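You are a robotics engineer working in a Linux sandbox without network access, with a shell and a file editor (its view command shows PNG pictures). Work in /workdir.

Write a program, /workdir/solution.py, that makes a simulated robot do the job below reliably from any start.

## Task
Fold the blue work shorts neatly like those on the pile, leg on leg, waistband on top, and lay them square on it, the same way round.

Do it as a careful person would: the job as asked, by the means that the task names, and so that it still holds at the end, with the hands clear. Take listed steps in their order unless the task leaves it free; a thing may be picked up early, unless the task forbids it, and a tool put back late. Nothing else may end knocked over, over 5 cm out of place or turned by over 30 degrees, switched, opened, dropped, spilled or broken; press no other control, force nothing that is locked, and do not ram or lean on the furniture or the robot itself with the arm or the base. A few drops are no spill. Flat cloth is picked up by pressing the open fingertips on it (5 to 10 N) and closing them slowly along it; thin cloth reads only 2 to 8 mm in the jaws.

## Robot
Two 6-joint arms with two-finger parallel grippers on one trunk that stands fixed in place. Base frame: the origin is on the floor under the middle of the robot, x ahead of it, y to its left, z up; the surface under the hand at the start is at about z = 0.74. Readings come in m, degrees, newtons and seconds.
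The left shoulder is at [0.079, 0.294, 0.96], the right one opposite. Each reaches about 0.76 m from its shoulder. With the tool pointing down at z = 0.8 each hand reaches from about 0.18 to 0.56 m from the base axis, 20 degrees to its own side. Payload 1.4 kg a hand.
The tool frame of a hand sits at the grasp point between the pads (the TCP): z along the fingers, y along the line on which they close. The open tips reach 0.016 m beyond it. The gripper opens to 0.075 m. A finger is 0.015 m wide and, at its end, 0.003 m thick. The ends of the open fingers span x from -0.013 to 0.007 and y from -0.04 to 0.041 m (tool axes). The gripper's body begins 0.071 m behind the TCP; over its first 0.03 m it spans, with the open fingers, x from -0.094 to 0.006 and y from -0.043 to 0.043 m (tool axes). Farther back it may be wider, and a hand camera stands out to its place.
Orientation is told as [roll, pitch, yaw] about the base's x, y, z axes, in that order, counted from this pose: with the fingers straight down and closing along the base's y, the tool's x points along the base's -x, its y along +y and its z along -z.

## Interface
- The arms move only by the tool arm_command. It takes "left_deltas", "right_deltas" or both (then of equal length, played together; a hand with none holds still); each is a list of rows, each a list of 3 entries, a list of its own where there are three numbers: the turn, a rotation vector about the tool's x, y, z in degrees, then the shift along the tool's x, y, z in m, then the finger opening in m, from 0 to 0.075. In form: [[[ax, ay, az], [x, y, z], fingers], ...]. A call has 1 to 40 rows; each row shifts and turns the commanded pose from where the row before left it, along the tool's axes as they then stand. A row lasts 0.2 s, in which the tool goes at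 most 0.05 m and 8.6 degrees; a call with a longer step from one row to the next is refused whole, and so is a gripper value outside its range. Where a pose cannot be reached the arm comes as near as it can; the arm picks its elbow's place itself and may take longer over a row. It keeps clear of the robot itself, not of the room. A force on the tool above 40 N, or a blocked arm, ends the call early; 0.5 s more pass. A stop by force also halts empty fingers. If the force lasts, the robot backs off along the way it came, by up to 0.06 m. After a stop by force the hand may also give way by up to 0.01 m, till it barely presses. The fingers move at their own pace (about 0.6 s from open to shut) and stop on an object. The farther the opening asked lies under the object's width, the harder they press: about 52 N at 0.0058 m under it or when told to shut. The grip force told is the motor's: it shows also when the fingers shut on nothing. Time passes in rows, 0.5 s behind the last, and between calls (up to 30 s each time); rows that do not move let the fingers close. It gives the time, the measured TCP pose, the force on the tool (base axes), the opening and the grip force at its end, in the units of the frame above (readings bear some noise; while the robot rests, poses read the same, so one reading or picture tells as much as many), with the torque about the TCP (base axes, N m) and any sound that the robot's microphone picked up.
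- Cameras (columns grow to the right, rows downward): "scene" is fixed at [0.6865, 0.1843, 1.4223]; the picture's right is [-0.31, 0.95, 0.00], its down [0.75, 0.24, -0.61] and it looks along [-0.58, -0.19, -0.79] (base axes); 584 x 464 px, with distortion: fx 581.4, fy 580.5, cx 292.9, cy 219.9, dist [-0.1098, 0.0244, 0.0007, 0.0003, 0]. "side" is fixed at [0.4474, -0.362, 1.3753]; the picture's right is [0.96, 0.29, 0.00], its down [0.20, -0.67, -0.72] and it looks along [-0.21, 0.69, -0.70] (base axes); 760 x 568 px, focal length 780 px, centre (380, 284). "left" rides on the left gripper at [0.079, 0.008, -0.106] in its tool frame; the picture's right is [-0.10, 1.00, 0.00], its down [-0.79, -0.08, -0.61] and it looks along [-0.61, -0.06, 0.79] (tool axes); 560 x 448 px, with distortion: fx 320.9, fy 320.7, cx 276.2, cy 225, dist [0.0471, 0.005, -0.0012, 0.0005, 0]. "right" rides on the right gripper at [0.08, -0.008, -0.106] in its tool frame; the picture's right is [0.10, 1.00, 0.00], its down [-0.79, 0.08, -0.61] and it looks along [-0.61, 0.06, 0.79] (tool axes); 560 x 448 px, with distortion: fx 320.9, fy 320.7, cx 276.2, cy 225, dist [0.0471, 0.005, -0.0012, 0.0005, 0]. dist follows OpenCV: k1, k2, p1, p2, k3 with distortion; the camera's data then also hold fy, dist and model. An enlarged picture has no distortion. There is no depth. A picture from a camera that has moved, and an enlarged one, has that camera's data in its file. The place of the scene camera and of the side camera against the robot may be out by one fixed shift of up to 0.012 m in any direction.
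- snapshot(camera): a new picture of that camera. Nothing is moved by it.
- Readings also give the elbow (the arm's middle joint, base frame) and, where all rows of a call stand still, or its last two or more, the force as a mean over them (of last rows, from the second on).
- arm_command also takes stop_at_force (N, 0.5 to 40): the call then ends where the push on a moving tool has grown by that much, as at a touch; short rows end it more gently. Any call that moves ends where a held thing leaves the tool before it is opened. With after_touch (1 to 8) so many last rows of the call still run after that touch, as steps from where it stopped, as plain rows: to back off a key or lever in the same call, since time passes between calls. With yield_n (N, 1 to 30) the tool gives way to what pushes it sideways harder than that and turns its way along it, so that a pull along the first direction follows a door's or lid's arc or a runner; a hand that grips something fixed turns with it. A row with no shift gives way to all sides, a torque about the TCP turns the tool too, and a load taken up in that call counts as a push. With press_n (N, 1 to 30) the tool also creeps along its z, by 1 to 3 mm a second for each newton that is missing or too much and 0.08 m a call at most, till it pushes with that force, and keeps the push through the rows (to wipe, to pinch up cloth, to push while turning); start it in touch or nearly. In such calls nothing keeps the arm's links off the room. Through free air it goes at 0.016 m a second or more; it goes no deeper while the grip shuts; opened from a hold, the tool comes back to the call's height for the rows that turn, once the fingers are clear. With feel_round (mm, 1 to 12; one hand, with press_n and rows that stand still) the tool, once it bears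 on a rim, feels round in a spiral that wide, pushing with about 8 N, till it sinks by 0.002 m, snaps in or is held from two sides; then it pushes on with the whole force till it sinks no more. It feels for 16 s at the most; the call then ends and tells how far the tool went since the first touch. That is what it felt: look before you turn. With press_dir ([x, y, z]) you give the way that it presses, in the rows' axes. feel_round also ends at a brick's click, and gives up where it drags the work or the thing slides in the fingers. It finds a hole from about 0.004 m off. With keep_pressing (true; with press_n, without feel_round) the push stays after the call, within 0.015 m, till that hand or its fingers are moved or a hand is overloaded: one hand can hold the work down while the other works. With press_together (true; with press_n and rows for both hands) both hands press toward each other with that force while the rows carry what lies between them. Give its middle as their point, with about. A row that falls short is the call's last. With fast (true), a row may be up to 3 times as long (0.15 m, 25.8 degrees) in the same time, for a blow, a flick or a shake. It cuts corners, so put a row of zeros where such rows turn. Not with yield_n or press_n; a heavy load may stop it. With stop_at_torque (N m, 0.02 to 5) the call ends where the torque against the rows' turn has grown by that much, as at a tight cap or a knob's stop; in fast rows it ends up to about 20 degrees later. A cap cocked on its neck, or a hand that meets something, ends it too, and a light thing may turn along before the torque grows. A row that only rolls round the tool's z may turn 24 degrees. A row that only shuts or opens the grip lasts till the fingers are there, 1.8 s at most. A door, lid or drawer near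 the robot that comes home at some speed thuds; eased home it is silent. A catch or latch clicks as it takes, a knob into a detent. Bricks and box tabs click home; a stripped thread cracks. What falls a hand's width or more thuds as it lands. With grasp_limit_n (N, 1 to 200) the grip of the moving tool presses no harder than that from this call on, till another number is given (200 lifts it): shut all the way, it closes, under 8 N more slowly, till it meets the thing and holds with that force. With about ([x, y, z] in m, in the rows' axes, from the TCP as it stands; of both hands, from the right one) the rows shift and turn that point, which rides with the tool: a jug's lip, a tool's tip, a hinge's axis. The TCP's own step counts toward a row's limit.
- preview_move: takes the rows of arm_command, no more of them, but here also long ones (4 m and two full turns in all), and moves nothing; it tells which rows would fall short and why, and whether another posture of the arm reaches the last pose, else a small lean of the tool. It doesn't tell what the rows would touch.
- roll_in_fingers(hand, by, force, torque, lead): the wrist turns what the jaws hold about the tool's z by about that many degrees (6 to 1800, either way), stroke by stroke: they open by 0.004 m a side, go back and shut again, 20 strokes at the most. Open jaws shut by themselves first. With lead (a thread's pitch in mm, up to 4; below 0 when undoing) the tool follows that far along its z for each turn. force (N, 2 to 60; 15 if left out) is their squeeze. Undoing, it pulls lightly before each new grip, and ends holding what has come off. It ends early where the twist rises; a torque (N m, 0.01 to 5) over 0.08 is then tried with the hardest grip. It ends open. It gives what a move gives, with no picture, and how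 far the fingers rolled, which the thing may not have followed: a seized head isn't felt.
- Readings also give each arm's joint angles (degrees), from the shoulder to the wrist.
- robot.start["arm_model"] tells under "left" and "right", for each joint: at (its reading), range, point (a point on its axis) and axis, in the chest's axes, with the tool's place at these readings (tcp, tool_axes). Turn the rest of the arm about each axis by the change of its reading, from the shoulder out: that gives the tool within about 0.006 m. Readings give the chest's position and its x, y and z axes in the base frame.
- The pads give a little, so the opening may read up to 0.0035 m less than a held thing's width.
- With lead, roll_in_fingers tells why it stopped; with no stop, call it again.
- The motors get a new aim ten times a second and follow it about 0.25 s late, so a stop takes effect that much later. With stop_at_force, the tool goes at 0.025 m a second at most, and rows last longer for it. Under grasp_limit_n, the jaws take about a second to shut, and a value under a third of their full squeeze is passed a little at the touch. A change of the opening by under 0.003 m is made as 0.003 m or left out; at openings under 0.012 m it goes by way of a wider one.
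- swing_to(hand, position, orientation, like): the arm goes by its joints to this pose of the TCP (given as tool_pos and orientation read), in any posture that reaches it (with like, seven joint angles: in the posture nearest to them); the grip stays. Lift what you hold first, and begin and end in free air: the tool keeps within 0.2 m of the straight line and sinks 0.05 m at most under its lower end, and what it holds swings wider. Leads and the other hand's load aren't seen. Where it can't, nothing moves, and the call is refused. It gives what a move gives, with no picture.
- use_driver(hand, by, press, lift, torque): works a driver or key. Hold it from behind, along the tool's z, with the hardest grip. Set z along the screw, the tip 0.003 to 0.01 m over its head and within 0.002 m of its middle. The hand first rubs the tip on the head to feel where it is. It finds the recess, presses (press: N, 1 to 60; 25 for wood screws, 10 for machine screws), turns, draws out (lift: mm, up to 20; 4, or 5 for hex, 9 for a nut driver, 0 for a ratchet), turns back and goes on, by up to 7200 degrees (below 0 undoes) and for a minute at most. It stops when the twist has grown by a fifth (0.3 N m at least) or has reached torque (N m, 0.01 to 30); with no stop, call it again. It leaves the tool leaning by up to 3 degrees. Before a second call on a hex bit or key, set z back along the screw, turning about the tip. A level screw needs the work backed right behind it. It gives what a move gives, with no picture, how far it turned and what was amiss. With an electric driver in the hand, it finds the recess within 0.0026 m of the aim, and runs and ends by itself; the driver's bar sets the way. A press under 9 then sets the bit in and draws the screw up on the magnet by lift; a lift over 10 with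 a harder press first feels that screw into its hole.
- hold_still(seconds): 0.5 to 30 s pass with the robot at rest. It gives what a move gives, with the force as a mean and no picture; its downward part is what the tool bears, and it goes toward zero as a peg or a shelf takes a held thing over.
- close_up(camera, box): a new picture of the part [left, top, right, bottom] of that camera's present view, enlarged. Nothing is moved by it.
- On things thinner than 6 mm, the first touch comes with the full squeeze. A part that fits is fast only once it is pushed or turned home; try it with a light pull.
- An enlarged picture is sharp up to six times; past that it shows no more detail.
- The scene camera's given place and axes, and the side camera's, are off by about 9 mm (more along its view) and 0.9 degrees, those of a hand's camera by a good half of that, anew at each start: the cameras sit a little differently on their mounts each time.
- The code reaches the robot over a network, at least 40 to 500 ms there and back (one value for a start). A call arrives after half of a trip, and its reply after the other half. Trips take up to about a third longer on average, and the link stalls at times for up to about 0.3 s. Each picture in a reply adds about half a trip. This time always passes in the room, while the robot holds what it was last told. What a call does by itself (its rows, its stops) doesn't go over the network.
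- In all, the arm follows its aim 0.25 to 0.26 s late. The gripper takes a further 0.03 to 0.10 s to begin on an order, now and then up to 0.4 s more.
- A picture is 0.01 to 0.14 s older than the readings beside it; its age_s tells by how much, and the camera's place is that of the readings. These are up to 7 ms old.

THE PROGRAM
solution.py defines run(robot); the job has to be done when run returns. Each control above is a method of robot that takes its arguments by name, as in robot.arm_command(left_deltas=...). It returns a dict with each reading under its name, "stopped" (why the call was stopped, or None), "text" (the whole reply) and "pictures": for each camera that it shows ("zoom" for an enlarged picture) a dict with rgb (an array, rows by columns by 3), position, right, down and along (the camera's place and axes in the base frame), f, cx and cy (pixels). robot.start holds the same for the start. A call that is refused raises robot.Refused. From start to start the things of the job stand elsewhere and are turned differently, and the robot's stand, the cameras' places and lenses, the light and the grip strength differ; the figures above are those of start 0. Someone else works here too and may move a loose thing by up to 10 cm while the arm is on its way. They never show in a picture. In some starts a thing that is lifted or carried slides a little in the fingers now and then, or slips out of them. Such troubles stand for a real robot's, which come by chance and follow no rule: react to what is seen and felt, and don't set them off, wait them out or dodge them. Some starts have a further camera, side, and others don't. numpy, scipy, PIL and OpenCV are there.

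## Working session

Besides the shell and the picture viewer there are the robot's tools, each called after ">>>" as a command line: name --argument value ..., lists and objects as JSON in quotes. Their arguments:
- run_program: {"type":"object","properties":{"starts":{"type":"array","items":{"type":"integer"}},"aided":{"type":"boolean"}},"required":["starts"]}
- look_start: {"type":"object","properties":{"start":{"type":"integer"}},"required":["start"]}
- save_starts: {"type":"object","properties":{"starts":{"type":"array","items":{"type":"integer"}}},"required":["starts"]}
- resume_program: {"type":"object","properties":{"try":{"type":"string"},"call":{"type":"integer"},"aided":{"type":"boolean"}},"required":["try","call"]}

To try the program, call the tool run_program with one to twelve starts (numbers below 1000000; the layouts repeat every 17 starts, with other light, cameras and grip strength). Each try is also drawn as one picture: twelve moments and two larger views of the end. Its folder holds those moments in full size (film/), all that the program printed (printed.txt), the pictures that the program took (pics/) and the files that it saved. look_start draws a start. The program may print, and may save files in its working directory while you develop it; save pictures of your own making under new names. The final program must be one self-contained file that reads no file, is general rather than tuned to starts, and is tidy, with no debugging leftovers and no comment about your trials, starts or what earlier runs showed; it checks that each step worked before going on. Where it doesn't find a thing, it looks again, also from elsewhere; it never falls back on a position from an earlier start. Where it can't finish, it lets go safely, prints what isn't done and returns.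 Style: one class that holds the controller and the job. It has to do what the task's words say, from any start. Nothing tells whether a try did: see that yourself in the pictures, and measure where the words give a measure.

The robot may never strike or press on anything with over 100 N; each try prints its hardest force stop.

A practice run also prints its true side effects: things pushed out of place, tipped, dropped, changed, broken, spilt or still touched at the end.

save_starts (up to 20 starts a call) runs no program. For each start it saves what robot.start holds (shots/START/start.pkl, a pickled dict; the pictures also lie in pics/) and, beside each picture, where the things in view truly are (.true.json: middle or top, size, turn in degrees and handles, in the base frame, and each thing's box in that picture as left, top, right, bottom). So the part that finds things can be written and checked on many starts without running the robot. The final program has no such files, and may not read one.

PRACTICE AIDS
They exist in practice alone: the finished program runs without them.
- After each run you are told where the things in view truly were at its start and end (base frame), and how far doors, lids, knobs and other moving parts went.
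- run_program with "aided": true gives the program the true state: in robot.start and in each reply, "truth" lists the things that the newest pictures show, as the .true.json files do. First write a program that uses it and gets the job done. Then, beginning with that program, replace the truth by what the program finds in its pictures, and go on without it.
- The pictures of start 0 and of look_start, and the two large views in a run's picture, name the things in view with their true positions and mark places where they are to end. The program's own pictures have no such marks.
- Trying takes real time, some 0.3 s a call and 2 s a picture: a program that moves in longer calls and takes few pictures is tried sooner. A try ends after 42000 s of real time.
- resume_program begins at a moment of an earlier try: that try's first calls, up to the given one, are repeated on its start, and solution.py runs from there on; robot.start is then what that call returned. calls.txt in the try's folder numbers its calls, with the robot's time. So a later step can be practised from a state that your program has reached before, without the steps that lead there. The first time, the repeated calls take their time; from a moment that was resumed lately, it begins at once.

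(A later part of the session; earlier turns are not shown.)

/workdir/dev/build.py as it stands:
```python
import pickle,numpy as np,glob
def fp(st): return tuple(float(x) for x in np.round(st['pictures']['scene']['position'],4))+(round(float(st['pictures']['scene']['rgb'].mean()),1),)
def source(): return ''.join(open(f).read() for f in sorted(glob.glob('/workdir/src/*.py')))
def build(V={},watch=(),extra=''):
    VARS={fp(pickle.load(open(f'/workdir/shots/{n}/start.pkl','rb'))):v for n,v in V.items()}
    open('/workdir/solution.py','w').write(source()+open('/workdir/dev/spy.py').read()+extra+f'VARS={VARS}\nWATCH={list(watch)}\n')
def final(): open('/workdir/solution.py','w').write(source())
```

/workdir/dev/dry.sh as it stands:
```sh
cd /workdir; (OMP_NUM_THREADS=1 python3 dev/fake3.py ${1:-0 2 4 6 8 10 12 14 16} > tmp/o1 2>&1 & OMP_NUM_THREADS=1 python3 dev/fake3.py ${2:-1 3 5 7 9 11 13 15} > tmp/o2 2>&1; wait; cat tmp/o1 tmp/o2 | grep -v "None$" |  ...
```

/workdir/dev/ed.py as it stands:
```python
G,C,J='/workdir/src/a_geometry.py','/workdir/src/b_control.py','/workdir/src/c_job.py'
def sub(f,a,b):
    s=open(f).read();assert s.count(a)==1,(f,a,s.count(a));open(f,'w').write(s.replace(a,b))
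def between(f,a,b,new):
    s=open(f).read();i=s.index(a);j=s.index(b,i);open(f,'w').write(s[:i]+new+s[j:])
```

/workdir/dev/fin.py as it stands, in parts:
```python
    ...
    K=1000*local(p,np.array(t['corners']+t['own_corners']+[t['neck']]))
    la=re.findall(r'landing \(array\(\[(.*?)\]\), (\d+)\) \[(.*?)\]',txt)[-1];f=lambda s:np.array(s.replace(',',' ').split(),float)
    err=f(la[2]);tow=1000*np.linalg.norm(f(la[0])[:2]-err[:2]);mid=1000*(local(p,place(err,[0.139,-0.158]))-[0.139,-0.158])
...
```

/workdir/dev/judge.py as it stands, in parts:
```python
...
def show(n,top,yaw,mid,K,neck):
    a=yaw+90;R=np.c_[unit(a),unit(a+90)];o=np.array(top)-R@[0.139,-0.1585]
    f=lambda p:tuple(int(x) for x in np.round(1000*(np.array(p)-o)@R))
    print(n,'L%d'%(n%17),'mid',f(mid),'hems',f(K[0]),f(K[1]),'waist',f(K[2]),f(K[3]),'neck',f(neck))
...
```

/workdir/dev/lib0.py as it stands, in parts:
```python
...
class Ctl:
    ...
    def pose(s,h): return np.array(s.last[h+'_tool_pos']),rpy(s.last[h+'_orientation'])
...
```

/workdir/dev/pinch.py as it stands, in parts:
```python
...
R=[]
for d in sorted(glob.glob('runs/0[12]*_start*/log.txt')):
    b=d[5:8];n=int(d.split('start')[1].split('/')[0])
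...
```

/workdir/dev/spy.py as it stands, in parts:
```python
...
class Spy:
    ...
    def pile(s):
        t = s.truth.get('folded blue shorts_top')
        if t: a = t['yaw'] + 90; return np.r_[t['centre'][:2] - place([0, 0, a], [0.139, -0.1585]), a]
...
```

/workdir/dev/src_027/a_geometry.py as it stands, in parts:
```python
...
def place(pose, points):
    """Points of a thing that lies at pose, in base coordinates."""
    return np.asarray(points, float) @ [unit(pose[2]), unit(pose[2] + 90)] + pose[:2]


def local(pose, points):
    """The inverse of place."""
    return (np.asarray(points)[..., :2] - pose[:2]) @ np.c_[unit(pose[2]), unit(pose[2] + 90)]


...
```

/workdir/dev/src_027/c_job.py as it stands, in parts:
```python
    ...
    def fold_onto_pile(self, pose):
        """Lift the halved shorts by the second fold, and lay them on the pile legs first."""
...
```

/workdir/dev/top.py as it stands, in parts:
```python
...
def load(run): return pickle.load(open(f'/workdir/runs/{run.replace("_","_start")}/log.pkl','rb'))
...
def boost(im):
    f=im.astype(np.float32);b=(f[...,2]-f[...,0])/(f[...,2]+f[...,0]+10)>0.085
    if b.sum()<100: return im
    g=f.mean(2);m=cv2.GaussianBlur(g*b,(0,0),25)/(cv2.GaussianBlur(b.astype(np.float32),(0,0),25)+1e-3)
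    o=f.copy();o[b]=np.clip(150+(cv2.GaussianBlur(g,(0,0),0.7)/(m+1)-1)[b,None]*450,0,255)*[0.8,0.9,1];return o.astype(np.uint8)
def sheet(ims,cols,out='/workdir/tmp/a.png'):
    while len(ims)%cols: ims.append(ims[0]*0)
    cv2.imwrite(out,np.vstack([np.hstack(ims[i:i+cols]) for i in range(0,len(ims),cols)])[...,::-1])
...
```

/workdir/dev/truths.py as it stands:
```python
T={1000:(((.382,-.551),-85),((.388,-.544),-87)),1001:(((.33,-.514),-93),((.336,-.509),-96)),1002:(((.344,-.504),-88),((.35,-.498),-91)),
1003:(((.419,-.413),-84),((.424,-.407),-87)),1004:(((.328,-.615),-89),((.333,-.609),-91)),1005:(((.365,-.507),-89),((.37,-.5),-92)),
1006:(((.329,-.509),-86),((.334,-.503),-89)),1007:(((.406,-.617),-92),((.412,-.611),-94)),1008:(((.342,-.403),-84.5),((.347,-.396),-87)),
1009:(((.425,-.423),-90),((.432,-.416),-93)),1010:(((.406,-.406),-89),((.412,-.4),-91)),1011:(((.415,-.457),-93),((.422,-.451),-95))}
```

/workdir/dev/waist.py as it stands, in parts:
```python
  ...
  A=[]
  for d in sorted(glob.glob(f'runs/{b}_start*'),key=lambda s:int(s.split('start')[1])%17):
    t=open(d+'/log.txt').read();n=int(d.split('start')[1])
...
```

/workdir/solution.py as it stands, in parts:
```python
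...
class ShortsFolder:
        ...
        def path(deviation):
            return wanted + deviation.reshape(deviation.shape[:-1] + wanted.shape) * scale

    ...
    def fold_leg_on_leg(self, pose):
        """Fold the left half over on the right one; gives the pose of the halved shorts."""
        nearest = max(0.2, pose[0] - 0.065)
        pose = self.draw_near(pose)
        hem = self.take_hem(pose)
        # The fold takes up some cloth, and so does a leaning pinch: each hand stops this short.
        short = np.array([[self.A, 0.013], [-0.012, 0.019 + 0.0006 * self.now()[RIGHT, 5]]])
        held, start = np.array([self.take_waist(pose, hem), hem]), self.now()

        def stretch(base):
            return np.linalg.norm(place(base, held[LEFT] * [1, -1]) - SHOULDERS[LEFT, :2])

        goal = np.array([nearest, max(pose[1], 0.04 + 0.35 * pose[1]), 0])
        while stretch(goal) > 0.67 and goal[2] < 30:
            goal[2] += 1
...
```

```bash
cd /workdir; python3 - <<'E'
import sys;sys.path.insert(0,'dev')
from ed import *
sub(J,"""        # The fold takes up some cloth, and so does a leaning pinch: each hand stops this short.
        short = np.array([[0, 0.013], [-0.012""","""        # The fold and the pinches take up some cloth, so each hand ends this far off its mark.
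        short = np.array([[0.012, 0.011], [-0.012""")
from build import *
build({k:{} for k in (0,)},[],'')
E
bash dev/dry.sh "0 4 6" "9 13"; python3 -c "import sys;sys.path.insert(0,'dev');from build import *;final()"; diff solution.py dev/solution_027.py; md5sum solution.py; python3 -c "print([(n,n%17) for n in range(1012,1024)])"
```

```text
0 cpu 16 landing (array([ 0.273, -0.26 , 1.671]), 8) [ 0.273 -0.26 1.671]
4 cpu 13 landing (array([ 0.297, -0.367, 5.412]), 26) [ 0.253 -0.468 5.412]
6 cpu 17 landing (array([ 0.279, -0.264, 0.412]), 10) [ 0.279 -0.264 0.412]
9 cpu 15 landing (array([ 0.249, -0.266, 4.243]), 8) [ 0.249 -0.266 4.243]
13 cpu 15 landing (array([ 0.297, -0.366, 4.457]), 26) [ 0.252 -0.466 4.457] 
864,865c864,865
<         # The fold and the pinches take up some cloth, so each hand ends this far off its mark.
<         short = np.array([[0.012, 0.011], [-0.012, 0.019 + 0.0006 * self.now()[RIGHT, 5]]])
---
>         # The fold takes up some cloth, and so does a leaning pinch: each hand stops this short.
>         short = np.array([[0, 0.013], [-0.012, 0.019 + 0.0006 * self.now()[RIGHT, 5]]])
eaea36820e70395ec3627df85ab105ac  solution.py
[(1012, 9), (1013, 10), (1014, 11), (1015, 12), (1016, 13), (1017, 14), (1018, 15), (1019, 16), (1020, 0), (1021, 1), (1022, 2), (1023, 3)]
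```

>>> run_program --starts '[1012,1013,1014,1015,1016,1017,1018,1019,1020,1021,1022,1023]'

```text
start 1012: the program ran to its end; ended at 226 s after 153 calls; force stops 0; side effects: none; picture: runs/029_start1012/film.png
truly, at the start (base frame, m): blue work shorts middle [0.483, 0.09, 0.743], its own corners (two of the hem, then the upper outer ends) [[0.245, 0.407, 0.746], [0.245, -0.227, 0.746], [0.725, -0.108, 0.747], [0.724, 0.285, 0.751]], the middle of its top edge [0.725, 0.09, 0.742], 100% lying open; yellow duster middle [0.392, 0.558, 0.756], its own corners [[0.421, 0.53, 0.743], [0.393, 0.424, 0.741], [0.318, 0.576, 0.766], [0.453, 0.657, 0.741]], 28% lying open; folded blue shorts middle [0.404, -0.414, 0.764], turned -85.0 degrees; folded blue shorts middle [0.409, -0.408, 0.748], turned -88.0 degrees
truly, at the end (base frame, m): blue work shorts middle [0.388, -0.399, 0.781], its own corners (two of the hem, then the upper outer ends) [[0.45, -0.573, 0.773], [0.489, -0.568, 0.766], [0.547, -0.436, 0.778], [0.537, -0.424, 0.805]], the middle of its top edge [0.52, -0.246, 0.782], 32% lying open; folded blue shorts middle [0.404, -0.414, 0.764], turned -85.0 degrees; folded blue shorts middle [0.409, -0.408, 0.748], turned -88.0 degrees; yellow duster middle [0.392, 0.558, 0.756], its own corners [[0.421, 0.53, 0.743], [0.393, 0.424, 0.741], [0.318, 0.576, 0.766], [0.453, 0.657, 0.741]], 28% lying open

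start 1013: the program ran to its end; ended at 230 s after 156 calls; force stops 0; side effects: none; picture: runs/029_start1013/film.png
truly, at the start (base frame, m): blue work shorts middle [0.483, 0.09, 0.743], its own corners (two of the hem, then the upper outer ends) [[0.245, 0.407, 0.746], [0.245, -0.227, 0.746], [0.725, -0.108, 0.747], [0.724, 0.285, 0.751]], the middle of its top edge [0.725, 0.09, 0.742], 100% lying open; yellow duster middle [0.392, 0.558, 0.756], its own corners [[0.421, 0.53, 0.743], [0.393, 0.424, 0.741], [0.317, 0.576, 0.766], [0.453, 0.657, 0.741]], 28% lying open; folded blue shorts middle [0.413, -0.411, 0.764], turned -90.0 degrees; folded blue shorts middle [0.418, -0.405, 0.748], turned -92.0 degrees
truly, at the end (base frame, m): blue work shorts middle [0.405, -0.389, 0.781], its own corners (two of the hem, then the upper outer ends) [[0.452, -0.56, 0.773], [0.488, -0.57, 0.759], [0.559, -0.446, 0.779], [0.551, -0.419, 0.802]], the middle of its top edge [0.551, -0.25, 0.777], 32% lying open; folded blue shorts middle [0.413, -0.411, 0.764], turned -90.0 degrees; folded blue shorts middle [0.418, -0.405, 0.748], turned -92.0 degrees; yellow duster middle [0.392, 0.558, 0.756], its own corners [[0.421, 0.53, 0.743], [0.393, 0.424, 0.741], [0.317, 0.576, 0.766], [0.453, 0.657, 0.741]], 28% lying open

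start 1014: the program ran to its end; ended at 194 s after 136 calls; force stops 0; side effects: none; picture: runs/029_start1014/film.png
truly, at the start (base frame, m): blue work shorts middle [0.433, -0.01, 0.743], its own corners (two of the hem, then the upper outer ends) [[0.195, 0.307, 0.746], [0.195, -0.327, 0.746], [0.675, -0.208, 0.747], [0.674, 0.185, 0.751]], the middle of its top edge [0.675, -0.01, 0.742], 100% lying open; yellow duster middle [0.342, 0.458, 0.756], its own corners [[0.371, 0.43, 0.743], [0.343, 0.324, 0.741], [0.268, 0.476, 0.766], [0.403, 0.557, 0.741]], 28% lying open; folded blue shorts middle [0.394, -0.508, 0.764], turned -94.0 degrees; folded blue shorts middle [0.4, -0.502, 0.748], turned -97.0 degrees
truly, at the end (base frame, m): blue work shorts middle [0.381, -0.487, 0.781], its own corners (two of the hem, then the upper outer ends) [[0.376, -0.623, 0.774], [0.458, -0.661, 0.767], [0.532, -0.541, 0.776], [0.527, -0.544, 0.798]], the middle of its top edge [0.537, -0.355, 0.791], 32% lying open; folded blue shorts middle [0.394, -0.508, 0.764], turned -94.0 degrees; folded blue shorts middle [0.4, -0.502, 0.748], turned -97.0 degrees; yellow duster middle [0.342, 0.458, 0.756], its own corners [[0.371, 0.43, 0.743], [0.343, 0.324, 0.741], [0.268, 0.476, 0.766], [0.403, 0.557, 0.741]], 28% lying open; red sealant bottle middle [0.203, 0.644, 0.775], turned 22.0 degrees

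start 1015: the program ran to its end; ended at 227 s after 136 calls; force stops 0; side effects: none; picture: runs/029_start1015/film.png
truly, at the start (base frame, m): blue work shorts middle [0.433, -0.06, 0.743], its own corners (two of the hem, then the upper outer ends) [[0.195, 0.257, 0.746], [0.195, -0.377, 0.746], [0.675, -0.258, 0.747], [0.674, 0.135, 0.751]], the middle of its top edge [0.675, -0.06, 0.742], 100% lying open; yellow duster middle [0.342, 0.408, 0.756], its own corners [[0.371, 0.38, 0.743], [0.343, 0.274, 0.741], [0.267, 0.426, 0.766], [0.403, 0.507, 0.741]], 28% lying open; folded blue shorts middle [0.331, -0.569, 0.764], turned -86.0 degrees; folded blue shorts middle [0.336, -0.562, 0.748], turned -89.0 degrees
truly, at the end (base frame, m): blue work shorts middle [0.308, -0.543, 0.781], its own corners (two of the hem, then the upper outer ends) [[0.371, -0.706, 0.773], [0.397, -0.725, 0.772], [0.467, -0.587, 0.777], [0.452, -0.582, 0.802]], the middle of its top edge [0.446, -0.397, 0.786], 32% lying open; folded blue shorts middle [0.331, -0.569, 0.764], turned -86.0 degrees; folded blue shorts middle [0.336, -0.562, 0.748], turned -89.0 degrees; yellow duster middle [0.342, 0.408, 0.756], its own corners [[0.371, 0.38, 0.743], [0.343, 0.274, 0.741], [0.267, 0.426, 0.766], [0.403, 0.507, 0.741]], 28% lying open; red sealant bottle middle [0.203, 0.594, 0.775], turned 22.0 degrees

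start 1016: the program ran to its end; ended at 227 s after 159 calls; force stops 0; side effects: none; picture: runs/029_start1016/film.png
truly, at the start (base frame, m): blue work shorts middle [0.483, -0.11, 0.743], its own corners (two of the hem, then the upper outer ends) [[0.245, 0.207, 0.746], [0.245, -0.427, 0.746], [0.725, -0.308, 0.747], [0.724, 0.085, 0.751]], the middle of its top edge [0.725, -0.11, 0.742], 100% lying open; folded blue shorts middle [0.425, -0.615, 0.764], turned -86.0 degrees; folded blue shorts middle [0.43, -0.609, 0.748], turned -89.0 degrees; yellow duster middle [0.392, 0.358, 0.756], its own corners [[0.421, 0.33, 0.743], [0.393, 0.224, 0.741], [0.318, 0.376, 0.766], [0.453, 0.457, 0.741]], 28% lying open
truly, at the end (base frame, m): blue work shorts middle [0.404, -0.595, 0.782], its own corners (two of the hem, then the upper outer ends) [[0.42, -0.713, 0.773], [0.487, -0.776, 0.77], [0.559, -0.635, 0.774], [0.549, -0.629, 0.804]], the middle of its top edge [0.535, -0.445, 0.786], 31% lying open; yellow duster middle [0.392, 0.358, 0.756], its own corners [[0.421, 0.33, 0.743], [0.393, 0.224, 0.741], [0.318, 0.376, 0.766], [0.453, 0.457, 0.741]], 28% lying open; folded blue shorts middle [0.425, -0.615, 0.764], turned -86.0 degrees; folded blue shorts middle [0.43, -0.609, 0.748], turned -89.0 degrees; red sealant bottle middle [0.253, 0.544, 0.775], turned 22.0 degrees; purple threadlocker bottle middle [0.253, 0.602, 0.775], turned 22.0 degrees; black caddy middle [0.435, 0.66, 0.753], turned 0.0 degrees; yellow oil bottle middle [0.253, 0.66, 0.779], turned 22.0 degrees

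start 1017: the program ran to its end; ended at 204 s after 134 calls; force stops 0; side effects: none; picture: runs/029_start1017/film.png
truly, at the start (base frame, m): blue work shorts middle [0.433, -0.06, 0.743], its own corners (two of the hem, then the upper outer ends) [[0.195, 0.257, 0.746], [0.195, -0.377, 0.746], [0.675, -0.258, 0.747], [0.674, 0.135, 0.751]], the middle of its top edge [0.675, -0.06, 0.742], 100% lying open; folded blue shorts middle [0.383, -0.551, 0.764], turned -85.0 degrees; folded blue shorts middle [0.387, -0.544, 0.748], turned -87.0 degrees; yellow duster middle [0.342, 0.408, 0.756], its own corners [[0.371, 0.38, 0.743], [0.343, 0.274, 0.741], [0.267, 0.426, 0.766], [0.403, 0.507, 0.741]], 28% lying open
truly, at the end (base frame, m): blue work shorts middle [0.356, -0.527, 0.781], its own corners (two of the hem, then the upper outer ends) [[0.416, -0.692, 0.774], [0.455, -0.699, 0.772], [0.521, -0.561, 0.777], [0.503, -0.562, 0.801]], the middle of its top edge [0.491, -0.376, 0.788], 32% lying open; folded blue shorts middle [0.383, -0.551, 0.764], turned -85.0 degrees; folded blue shorts middle [0.388, -0.544, 0.748], turned -87.0 degrees; yellow duster middle [0.342, 0.408, 0.756], its own corners [[0.371, 0.38, 0.743], [0.343, 0.274, 0.741], [0.267, 0.426, 0.766], [0.403, 0.507, 0.741]], 28% lying open; red sealant bottle middle [0.203, 0.594, 0.775], turned 22.0 degrees; purple threadlocker bottle middle [0.203, 0.652, 0.775], turned 22.0 degrees; black caddy middle [0.385, 0.71, 0.753], turned 0.0 degrees

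start 1018: the program ran to its end; ended at 230 s after 138 calls; force stops 0; side effects: none; picture: runs/029_start1018/film.png
truly, at the start (base frame, m): blue work shorts middle [0.433, -0.01, 0.743], its own corners (two of the hem, then the upper outer ends) [[0.195, 0.307, 0.746], [0.195, -0.327, 0.746], [0.675, -0.208, 0.747], [0.674, 0.185, 0.751]], the middle of its top edge [0.675, -0.01, 0.742], 100% lying open; folded blue shorts middle [0.33, -0.514, 0.764], turned -93.0 degrees; folded blue shorts middle [0.336, -0.509, 0.748], turned -96.0 degrees; yellow duster middle [0.342, 0.458, 0.756], its own corners [[0.371, 0.43, 0.743], [0.343, 0.324, 0.741], [0.268, 0.476, 0.766], [0.403, 0.557, 0.741]], 28% lying open
truly, at the end (base frame, m): blue work shorts middle [0.312, -0.493, 0.781], its own corners (two of the hem, then the upper outer ends) [[0.347, -0.676, 0.772], [0.378, -0.682, 0.772], [0.471, -0.543, 0.777], [0.455, -0.547, 0.803]], the middle of its top edge [0.466, -0.359, 0.79], 32% lying open; folded blue shorts middle [0.33, -0.514, 0.764], turned -93.0 degrees; folded blue shorts middle [0.336, -0.509, 0.748], turned -96.0 degrees; yellow duster middle [0.342, 0.458, 0.756], its own corners [[0.371, 0.43, 0.743], [0.343, 0.324, 0.741], [0.268, 0.476, 0.766], [0.403, 0.557, 0.741]], 28% lying open; red sealant bottle middle [0.203, 0.644, 0.775], turned 22.0 degrees

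start 1019: the program ran to its end; ended at 202 s after 138 calls; force stops 0; side effects: none; picture: runs/029_start1019/film.png
truly, at the start (base frame, m): blue work shorts middle [0.433, -0.01, 0.743], its own corners (two of the hem, then the upper outer ends) [[0.195, 0.307, 0.746], [0.195, -0.327, 0.746], [0.675, -0.208, 0.747], [0.674, 0.185, 0.751]], the middle of its top edge [0.675, -0.01, 0.742], 100% lying open; yellow duster middle [0.342, 0.458, 0.756], its own corners [[0.371, 0.43, 0.743], [0.343, 0.324, 0.741], [0.268, 0.476, 0.766], [0.403, 0.557, 0.741]], 28% lying open; folded blue shorts middle [0.345, -0.505, 0.764], turned -88.0 degrees; folded blue shorts middle [0.35, -0.498, 0.748], turned -91.0 degrees
truly, at the end (base frame, m): blue work shorts middle [0.318, -0.489, 0.784], its own corners (two of the hem, then the upper outer ends) [[0.37, -0.658, 0.773], [0.413, -0.655, 0.777], [0.474, -0.541, 0.778], [0.47, -0.532, 0.803]], the middle of its top edge [0.462, -0.349, 0.783], 31% lying open; folded blue shorts middle [0.345, -0.505, 0.764], turned -88.0 degrees; folded blue shorts middle [0.35, -0.498, 0.748], turned -91.0 degrees; yellow duster middle [0.342, 0.458, 0.756], its own corners [[0.371, 0.43, 0.743], [0.343, 0.324, 0.741], [0.268, 0.476, 0.766], [0.403, 0.557, 0.741]], 28% lying open; red sealant bottle middle [0.203, 0.644, 0.775], turned 22.0 degrees

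start 1020: the program ran to its end; ended at 212 s after 146 calls; force stops 0; side effects: none; picture: runs/029_start1020/film.png
truly, at the start (base frame, m): blue work shorts middle [0.433, 0.09, 0.743], its own corners (two of the hem, then the upper outer ends) [[0.195, 0.407, 0.746], [0.195, -0.227, 0.746], [0.675, -0.108, 0.747], [0.674, 0.285, 0.751]], the middle of its top edge [0.675, 0.09, 0.742], 100% lying open; yellow duster middle [0.342, 0.558, 0.756], its own corners [[0.371, 0.53, 0.743], [0.343, 0.424, 0.741], [0.268, 0.576, 0.766], [0.403, 0.657, 0.741]], 28% lying open; folded blue shorts middle [0.419, -0.413, 0.764], turned -84.0 degrees; folded blue shorts middle [0.424, -0.407, 0.748], turned -87.0 degrees
truly, at the end (base frame, m): blue work shorts middle [0.411, -0.393, 0.781], its own corners (two of the hem, then the upper outer ends) [[0.465, -0.571, 0.772], [0.506, -0.567, 0.762], [0.577, -0.413, 0.773], [0.561, -0.424, 0.795]], the middle of its top edge [0.537, -0.235, 0.791], 32% lying open; folded blue shorts middle [0.419, -0.414, 0.764], turned -84.0 degrees; folded blue shorts middle [0.424, -0.407, 0.748], turned -87.0 degrees; yellow duster middle [0.342, 0.558, 0.756], its own corners [[0.371, 0.53, 0.743], [0.343, 0.424, 0.741], [0.268, 0.576, 0.766], [0.403, 0.657, 0.741]], 28% lying open

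start 1021: the program ran to its end; ended at 202 s after 135 calls; force stops 0; side effects: none; picture: runs/029_start1021/film.png
truly, at the start (base frame, m): blue work shorts middle [0.433, -0.11, 0.743], its own corners (two of the hem, then the upper outer ends) [[0.195, 0.207, 0.746], [0.195, -0.427, 0.746], [0.675, -0.308, 0.747], [0.674, 0.085, 0.751]], the middle of its top edge [0.675, -0.11, 0.742], 100% lying open; yellow duster middle [0.342, 0.358, 0.756], its own corners [[0.371, 0.33, 0.743], [0.343, 0.224, 0.741], [0.268, 0.376, 0.766], [0.403, 0.457, 0.741]], 28% lying open; folded blue shorts middle [0.328, -0.615, 0.764], turned -89.0 degrees; folded blue shorts middle [0.333, -0.609, 0.748], turned -91.0 degrees
truly, at the end (base frame, m): blue work shorts middle [0.304, -0.597, 0.781], its own corners (two of the hem, then the upper outer ends) [[0.351, -0.753, 0.773], [0.378, -0.778, 0.774], [0.461, -0.65, 0.775], [0.448, -0.642, 0.805]], the middle of its top edge [0.451, -0.463, 0.79], 31% lying open; folded blue shorts middle [0.328, -0.615, 0.764], turned -89.0 degrees; yellow duster middle [0.342, 0.358, 0.756], its own corners [[0.371, 0.33, 0.743], [0.343, 0.224, 0.741], [0.268, 0.376, 0.766], [0.403, 0.457, 0.741]], 28% lying open; folded blue shorts middle [0.333, -0.609, 0.748], turned -91.0 degrees

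start 1022: the program ran to its end; ended at 254 s after 138 calls; force stops 0; side effects: none; picture: runs/029_start1022/film.png
truly, at the start (base frame, m): blue work shorts middle [0.433, -0.01, 0.743], its own corners (two of the hem, then the upper outer ends) [[0.195, 0.307, 0.746], [0.195, -0.327, 0.746], [0.675, -0.208, 0.747], [0.674, 0.185, 0.751]], the middle of its top edge [0.675, -0.01, 0.742], 100% lying open; yellow duster middle [0.342, 0.458, 0.756], its own corners [[0.371, 0.43, 0.743], [0.343, 0.324, 0.741], [0.267, 0.476, 0.766], [0.403, 0.557, 0.741]], 28% lying open; folded blue shorts middle [0.365, -0.506, 0.764], turned -89.0 degrees; folded blue shorts middle [0.37, -0.5, 0.748], turned -92.0 degrees
truly, at the end (base frame, m): blue work shorts middle [0.336, -0.485, 0.781], its own corners (two of the hem, then the upper outer ends) [[0.368, -0.663, 0.772], [0.418, -0.67, 0.773], [0.501, -0.528, 0.778], [0.484, -0.52, 0.806]], the middle of its top edge [0.48, -0.338, 0.784], 33% lying open; folded blue shorts middle [0.365, -0.506, 0.764], turned -89.0 degrees; folded blue shorts middle [0.37, -0.5, 0.748], turned -92.0 degrees; yellow duster middle [0.342, 0.458, 0.756], its own corners [[0.371, 0.43, 0.743], [0.343, 0.324, 0.741], [0.267, 0.476, 0.766], [0.403, 0.557, 0.741]], 28% lying open

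start 1023: the program ran to its end; ended at 245 s after 149 calls; force stops 0; side effects: none; picture: runs/029_start1023/film.png
truly, at the start (base frame, m): blue work shorts middle [0.433, -0.01, 0.743], its own corners (two of the hem, then the upper outer ends) [[0.195, 0.307, 0.746], [0.195, -0.327, 0.746], [0.675, -0.208, 0.747], [0.674, 0.185, 0.751]], the middle of its top edge [0.675, -0.01, 0.742], 100% lying open; yellow duster middle [0.342, 0.458, 0.756], its own corners [[0.371, 0.43, 0.743], [0.343, 0.324, 0.741], [0.268, 0.476, 0.766], [0.403, 0.557, 0.741]], 28% lying open; folded blue shorts middle [0.329, -0.509, 0.764], turned -86.0 degrees; folded blue shorts middle [0.334, -0.503, 0.748], turned -89.0 degrees
truly, at the end (base frame, m): blue work shorts middle [0.302, -0.486, 0.782], its own corners (two of the hem, then the upper outer ends) [[0.343, -0.677, 0.775], [0.39, -0.652, 0.777], [0.465, -0.525, 0.776], [0.459, -0.527, 0.8]], the middle of its top edge [0.443, -0.338, 0.787], 32% lying open; folded blue shorts middle [0.329, -0.509, 0.764], turned -86.0 degrees; folded blue shorts middle [0.334, -0.503, 0.748], turned -89.0 degrees; yellow duster middle [0.342, 0.458, 0.756], its own corners [[0.371, 0.43, 0.743], [0.343, 0.324, 0.741], [0.268, 0.476, 0.766], [0.403, 0.557, 0.741]], 28% lying open
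```

```bash
cd /workdir; cat runs/029_*/printed.txt; cat >> dev/truths.py <<'E'
for n in range(1012,1100):
    for m in list(T):
        if m%17==n%17 and m<1012: T[n]=T[m]
T[1012]=(((.404,-.414),-85),((.409,-.408),-88));T[1013]=(((.413,-.411),-90),((.418,-.405),-92));T[1014]=(((.394,-.508),-94),((.4,-.502),-97))
T[1015]=(((.331,-.569),-86),((.336,-.562),-89));T[1016]=(((.425,-.615),-86),((.43,-.609),-89))
for n in range(1029,1100):
    if 1012<=n-17*((n-1012)//17)<=1016: T[n]=T[n-17*((n-1012)//17)]
E
python3 - <<'E'
import sys;sys.path.insert(0,'dev')
from judge import show;from truths import T
for n,mid,K,neck in [
(1012,(.388,-.399),[(.45,-.573),(.489,-.568),(.547,-.436),(.537,-.424)],(.52,-.246)),
(1013,(.405,-.389),[(.452,-.56),(.488,-.57),(.559,-.446),(.551,-.419)],(.551,-.25)),
(1014,(.381,-.487),[(.376,-.623),(.458,-.661),(.532,-.541),(.527,-.544)],(.537,-.355)),
(1015,(.308,-.543),[(.371,-.706),(.397,-.725),(.467,-.587),(.452,-.582)],(.446,-.397)),
(1016,(.404,-.595),[(.42,-.713),(.487,-.776),(.559,-.635),(.549,-.629)],(.535,-.445)),
(1017,(.356,-.527),[(.416,-.692),(.455,-.699),(.521,-.561),(.503,-.562)],(.491,-.376)),
(1018,(.312,-.493),[(.347,-.676),(.378,-.682),(.471,-.543),(.455,-.547)],(.466,-.359)),
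(1019,(.318,-.489),[(.37,-.658),(.413,-.655),(.474,-.541),(.47,-.532)],(.462,-.349)),
(1020,(.411,-.393),[(.465,-.571),(.506,-.567),(.577,-.413),(.561,-.424)],(.537,-.235)),
(1021,(.304,-.597),[(.351,-.753),(.378,-.778),(.461,-.65),(.448,-.642)],(.451,-.463)),
(1022,(.336,-.485),[(.368,-.663),(.418,-.67),(.501,-.528),(.484,-.52)],(.48,-.338)),
(1023,(.302,-.486),[(.343,-.677),(.39,-.652),(.465,-.525),(.459,-.527)],(.443,-.338))]: show(n,*T[n][0],mid,K,neck)
E
OMP_NUM_THREADS=1 python3 dev/endpic.py 029 1012,1013,1014,1015,1016,1017,1018,1019,1020,1021,1022,1023
```

```text
1012 L9 mid (124, -142) hems (171, -321) (210, -319) waist (280, -193) (271, -180) neck (269, -1)
1013 L10 mid (131, -137) hems (178, -308) (214, -318) waist (285, -194) (277, -166) neck (277, 2)
1014 L11 mid (125, -138) hems (129, -274) (214, -307) waist (279, -182) (274, -185) neck (271, 4)
1015 L12 mid (118, -131) hems (169, -298) (194, -319) waist (273, -186) (259, -180) neck (266, 5)
1016 L13 mid (119, -137) hems (127, -256) (190, -323) waist (271, -188) (262, -181) neck (261, 3)
1017 L14 mid (115, -132) hems (161, -302) (199, -312) waist (277, -181) (259, -180) neck (263, 6)
1018 L15 mid (120, -138) hems (164, -319) (196, -324) waist (281, -180) (266, -185) neck (267, 3)
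1019 L16 mid (114, -143) hems (160, -313) (203, -312) waist (268, -200) (264, -191) neck (262, -8)
1020 L0 mid (133, -138) hems (168, -320) (209, -321) waist (296, -175) (279, -184) neck (275, 6)
1021 L1 mid (115, -140) hems (160, -297) (186, -322) waist (271, -196) (259, -188) neck (265, -9)
1022 L2 mid (110, -136) hems (139, -315) (189, -322) waist (275, -182) (258, -174) neck (257, 8)
1023 L3 mid (114, -134) hems (141, -327) (190, -305) waist (274, -184) (267, -186) neck (265, 4)
029_start1012 calib 0.7mm n=257 beyond far,left,near,right [ 5. 10. 12. -2.]
029_start1013 calib 0.8mm n=247 beyond far,left,near,right [10. 10.  4.  5.]
029_start1014 calib 0.7mm n=262 beyond far,left,near,right [ 9. 11.  7. 10.]
029_start1015 calib 0.7mm n=292 beyond far,left,near,right [  3.  13.  13. -10.]
029_start1016 calib 0.6mm n=287 beyond far,left,near,right [  2.  13.   7. -17.]
029_start1017 calib 0.6mm n=269 beyond far,left,near,right [ 2. 14. 19.  4.]
029_start1018 calib 0.6mm n=250 beyond far,left,near,right [ 5. 10. 14.  3.]
029_start1019 calib 0.5mm n=254 beyond far,left,near,right [ 3. 11. 19.  9.]
029_start1020 calib 2.4mm n=203 beyond far,left,near,right [25. 10.  4.  1.]
029_start1021 calib 0.7mm n=290 beyond far,left,near,right [ 2. 11. 13. -8.]
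029_start1022 calib 0.6mm n=268 beyond far,left,near,right [ 0. 12. 25.  7.]
029_start1023 calib 0.6mm n=269 beyond far,left,near,right [ 4. 11. 17.  2.]
```

View /workdir/tmp/a.png

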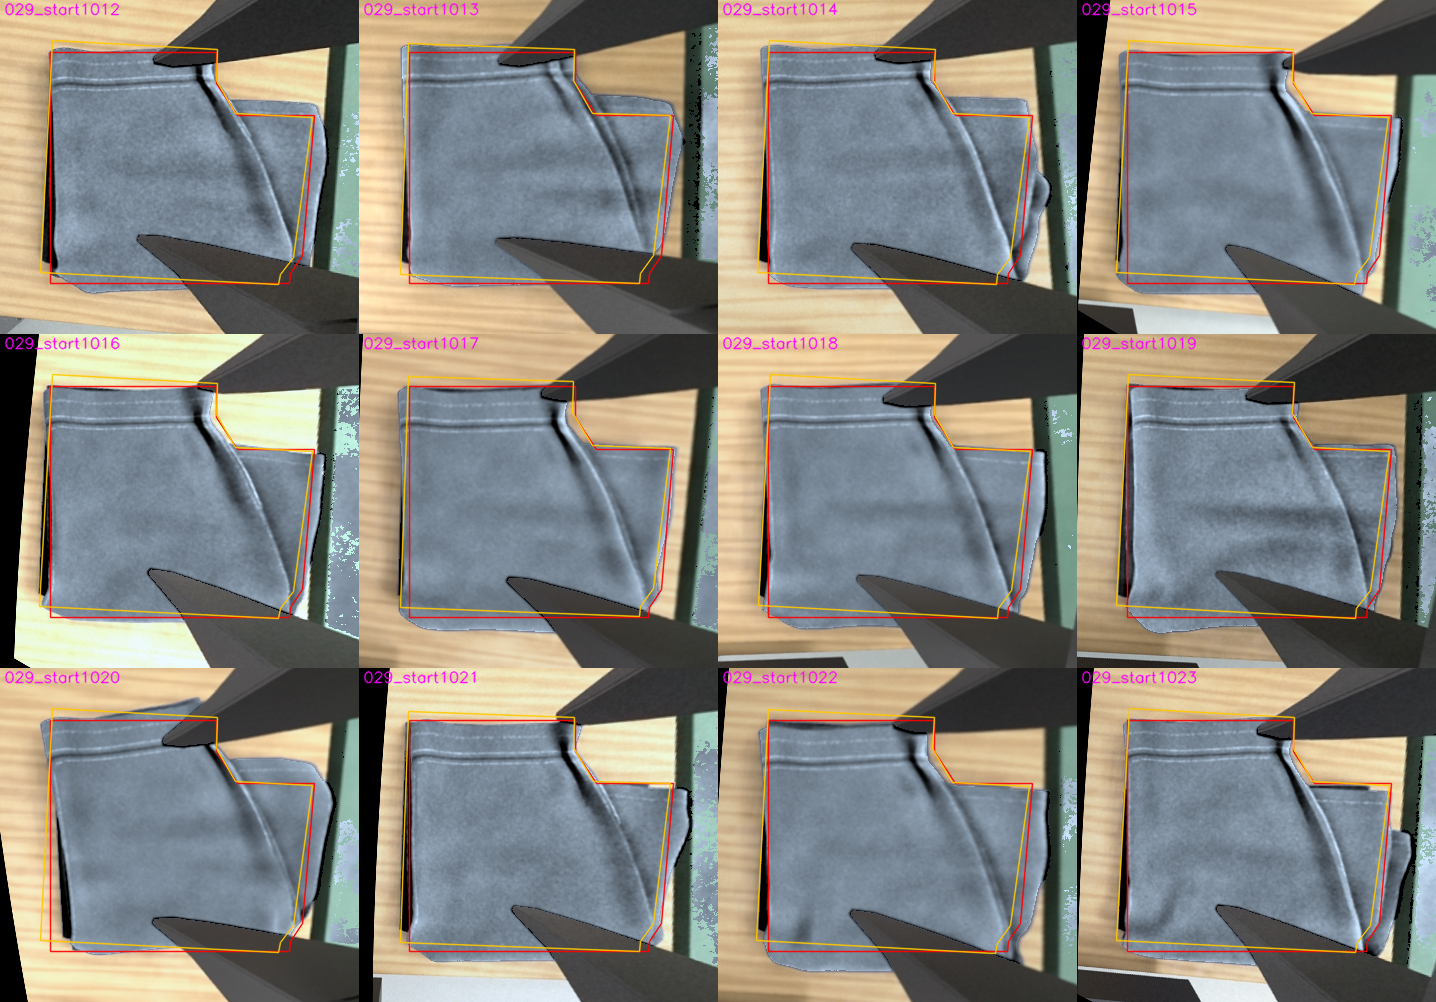

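```bash
cd /workdir; cat > dev/layend.py <<'E'
import sys,re,glob,numpy as np
sys.path.insert(0,'dev');import build;exec(build.source())
f=lambda s:np.array(s.replace(',',' ').split(),float)
R=[]
for b in sys.argv[1:]:
  for d in glob.glob(f'runs/{b}_start*'):
    t=open(d+'/log.txt').read();n=int(d.split('start')[1])
    la=re.findall(r'landing \(array\(\[(.*?)\]\), (\d+)\) \[(.*?)\]',t)[-1];pose,pile=f(la[0]),f(la[2])
    tp=f(re.findall(r'find<fold_onto_pile.*\| \[(.*?)\]',t)[-1])
    s=t[t.index('landing ('):];s0=s[:s.index('let_go')]
    L=re.findall(r'\| l \[(.*?)\] \[(.*?)\]',s0)[-1];Rr=re.findall(r'let_go.*?\| r \[(.*?)\] \[(.*?)\]',s)[0]
    o=re.findall(r'overhang \[(.*?)\] hems \[(.*?)\] \[(.*?)\] waist \[(.*?)\] \[(.*?)\] neck \[(.*?)\]',t)[0]
    pe=1000*(local(tp,place(pile,[0.139,-0.158]))-[0.139,-0.158])
    R.append((tp[0],b,n,n%17,int(la[1]),1000*np.linalg.norm(pose[:2]-pile[:2]),pe[0],*1000*local(pose,f(L[0])),1000*f(L[0])[2]-772,*(f(L[1])-[pose[2],0,0]),*1000*local(pile,f(Rr[0])),1000*f(Rr[0])[2]-772,*(f(Rr[1])-[pose[2],0,0]),f(o[0])[2],f(o[5])[0],f(o[3])[0],f(o[2])[0]))
for r in sorted(R): print('%.2f %s %d L%-2d sl %2d tow %3.0f pe %2.0f | L %3.0f %3.0f %2.0f (%3.0f %2.0f %2.0f) R %3.0f %3.0f %2.0f (%3.0f %2.0f %2.0f) | near %2.0f neck %.0f low %.0f hem %.0f'%r)
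E
python3 dev/layend.py 026 028
```

```text
0.18 026 250 L12 sl 20 tow  30 pe -6 | L  44 -33 31 (-105 14 66) R  22 -274 21 (-91 47  7) | near 14 neck 276 low 276 hem 185
0.18 028 250 L12 sl 20 tow  29 pe -6 | L  45 -32 26 (-105 14 66) R  25 -272 21 (-91 49  7) | near 11 neck 275 low 271 hem 214
0.19 026 222 L1  sl 26 tow  80 pe -1 | L  32 -34 24 (-95 16 64) R  25 -273 24 (-90 48  6) | near  7 neck 263 low 283 hem 207
0.19 028 222 L1  sl 24 tow  90 pe -2 | L  33 -36 22 (-91 15 62) R  24 -274 23 (-90 48  6) | near  8 neck 262 low 276 hem 211
0.20 026 253 L15 sl 18 tow   0 pe -6 | L  32 -39 25 (-90  4 55) R  35 -267 28 (-91 50  4) | near 15 neck 271 low 286 hem 183
0.20 028 253 L15 sl 18 tow   0 pe -6 | L  36 -39 25 (-89  5 55) R  36 -268 28 (-89 50  5) | near 18 neck 272 low 283 hem 185
0.20 026 203 L16 sl 14 tow   0 pe -4 | L  34 -39 29 (-100  9 53) R  30 -266 19 (-91 42  3) | near 12 neck 271 low 277 hem 194
0.20 028 203 L16 sl 14 tow   0 pe -3 | L  36 -37 27 (-98 10 52) R  30 -270 19 (-89 43  4) | near 14 neck 276 low 285 hem 207
0.22 026 206 L2  sl 18 tow   0 pe -1 | L  32 -39 25 (-91 13 54) R  33 -269 27 (-90 52  6) | near 14 neck 276 low 291 hem 184
0.22 028 206 L2  sl 18 tow   0 pe -1 | L  34 -38 23 (-90 13 54) R  35 -268 27 (-90 53  6) | near 13 neck 279 low 276 hem 198
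0.23 026 252 L14 sl 22 tow  11 pe  0 | L  31 -31 29 (-91 17 67) R  29 -271 24 (-89 49  8) | near 10 neck 269 low 279 hem 202
0.23 028 252 L14 sl 22 tow  10 pe -3 | L  30 -32 28 (-90 15 66) R  30 -273 25 (-89 49  8) | near  8 neck 272 low 273 hem 232
0.26 026 221 L0  sl  8 tow   0 pe -2 | L  32 -36 23 (-86 32 47) R  33 -265 21 (-90 53  4) | near  6 neck 275 low 289 hem 206
0.26 026 238 L0  sl  8 tow   0 pe -5 | L  33 -36 22 (-86 32 46) R  31 -269 22 (-89 53  4) | near  2 neck 278 low 285 hem 215
0.26 028 221 L0  sl  8 tow   0 pe -2 | L  32 -38 23 (-87 33 47) R  31 -269 22 (-90 53  6) | near  8 neck 273 low 283 hem 234
0.26 028 238 L0  sl  8 tow   0 pe -5 | L  32 -36 21 (-86 33 47) R  31 -268 22 (-89 53  5) | near  9 neck 272 low 280 hem 227
0.27 026 214 L10 sl 10 tow   0 pe -2 | L  32 -39 24 (-87 27 47) R  33 -270 24 (-90 50  5) | near  6 neck 274 low 285 hem 202
0.27 028 214 L10 sl  8 tow   0 pe -2 | L  32 -37 23 (-87 28 48) R  33 -269 25 (-89 50  5) | near  3 neck 276 low 273 hem 215
0.28 026 200 L13 sl 32 tow 140 pe -2 | L  31 -35 16 (-93 42 52) R  26 -274 25 (-89 53  8) | near  1 neck 269 low 268 hem 214
0.28 026 234 L13 sl 32 tow 140 pe  1 | L  31 -36 18 (-93 42 53) R  28 -272 25 (-90 54  6) | near -3 neck 286 low 285 hem 198
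0.28 028 200 L13 sl 32 tow 140 pe -2 | L  30 -37 18 (-93 42 53) R  26 -276 26 (-89 53  7) | near 10 neck 265 low 273 hem 217
0.28 028 234 L13 sl 32 tow 140 pe  1 | L  30 -38 16 (-93 42 53) R  26 -276 26 (-89 53  8) | near  0 neck 274 low 277 hem 212
0.29 026 244 L6  sl 12 tow   0 pe -6 | L  32 -37 24 (-85 40 48) R  31 -270 21 (-89 49  4) | near  9 neck 272 low 282 hem 228
0.29 028 244 L6  sl 12 tow   0 pe -6 | L  32 -35 21 (-86 40 49) R  30 -270 21 (-90 51  4) | near 11 neck 271 low 282 hem 226
```

```bash
cd /workdir; cat > dev/halfpic.py <<'E'
import sys,glob,json,numpy as np,cv2
sys.path.insert(0,'dev')
from top import boost,sheet
ims=[]
for run in sys.argv[1:]:
    F=sorted(glob.glob(f'runs/{run.replace("_","_start")}/pics/*_right.png'));P=[json.load(open(f[:-4]+'.json')) for f in F]
    # the two looks at the halved shorts: camera high, heading along x
    idx=[i for i,p in enumerate(P) if i>7 and p['position'][2]>1.05 and abs(p['right'][1])>0.75][:2]
    for i in idx:
        im=np.ascontiguousarray(cv2.imread(F[i])[...,::-1]);im=np.ascontiguousarray(boost(im)[60:400,110:460])
        cv2.putText(im,run+' '+F[i].split('/')[-1],(4,14),0,0.5,(255,0,255),1);ims.append(im)
sheet(ims,4)
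E
python3 dev/halfpic.py 029_1014 029_1016 029_1022 029_1023 029_1017 029_1021
```

```text
(no output)
```

View /workdir/tmp/a.png

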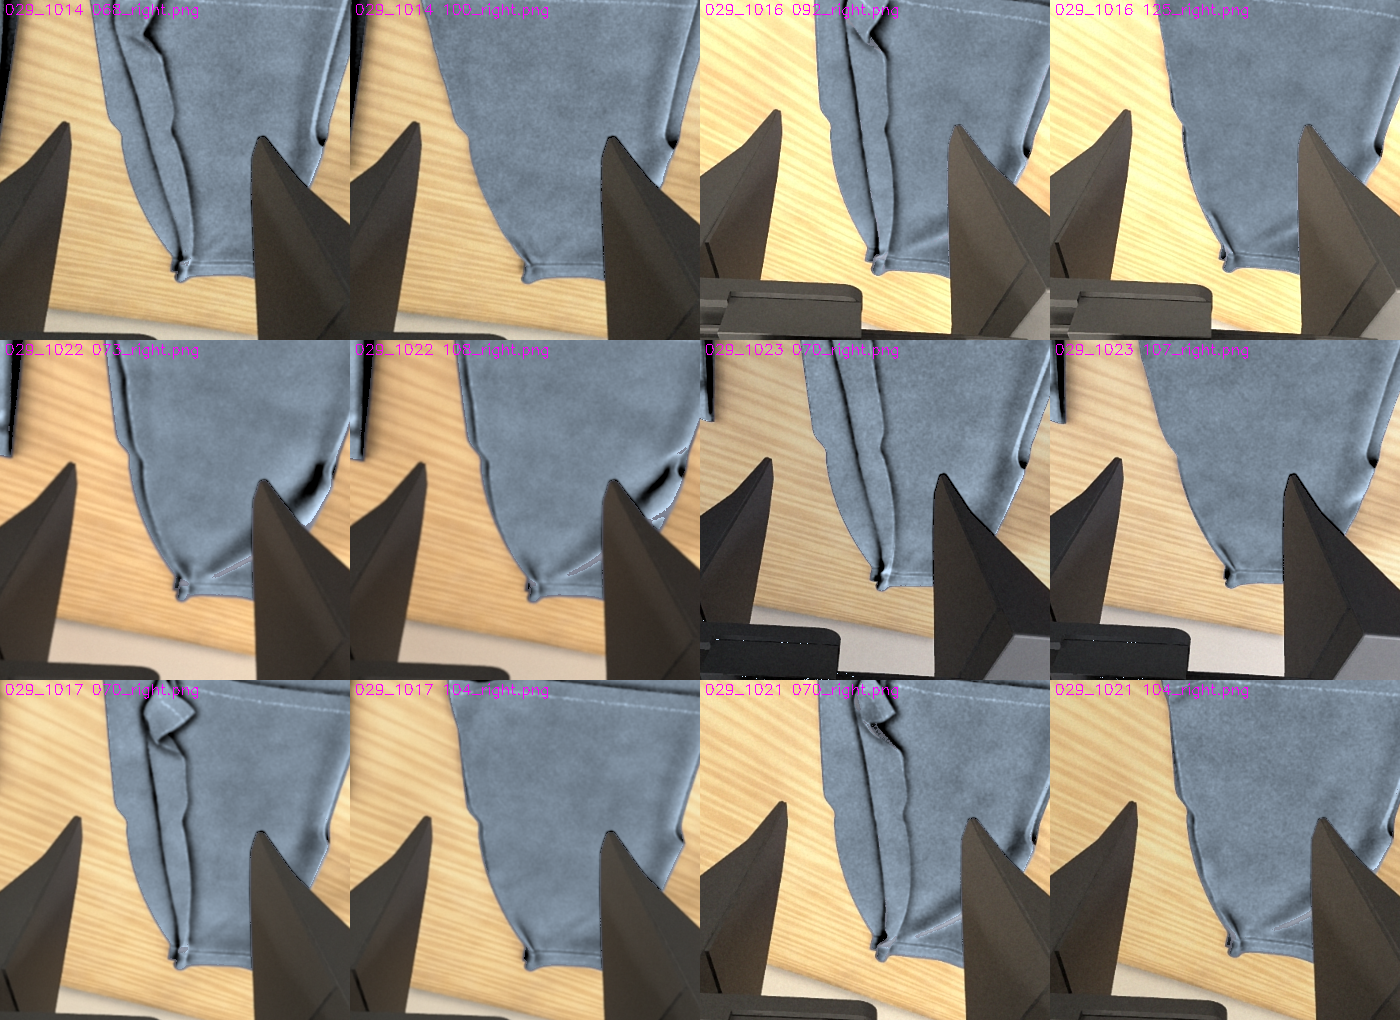

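```bash
cd /workdir; python3 - <<'E'
import sys,glob,cv2,numpy as np
sys.path.insert(0,'dev')
from top import boost,sheet
ims=[]
for run,k in (('029_start1014',100),('029_start1016',125)):
    F=sorted(glob.glob(f'runs/{run}/pics/*.png'));num=lambda f:int(f.split('/')[-1][:3])
    S=[f for f in F if num(f)>=k and ('right' in f or 'scene' in f)]
    print([f.split('/')[-1] for f in S])
    for f in [S[0],S[1],S[5],S[7]]:
        im=cv2.resize(np.ascontiguousarray(boost(np.ascontiguousarray(cv2.imread(f)[...,::-1]))),(420,336));cv2.putText(im,f[9:],(4,14),0,0.5,(255,0,255),1);ims.append(im)
sheet(ims,4)
E
```

```text
['100_right.png', '101_scene.png', '105_right.png', '106_scene.png', '110_right.png', '111_scene.png', '124_right.png', '125_scene.png', '157_right.png']
['125_right.png', '126_scene.png', '130_right.png', '131_scene.png', '135_right.png', '136_scene.png', '150_right.png', '151_scene.png', '182_right.png']
```

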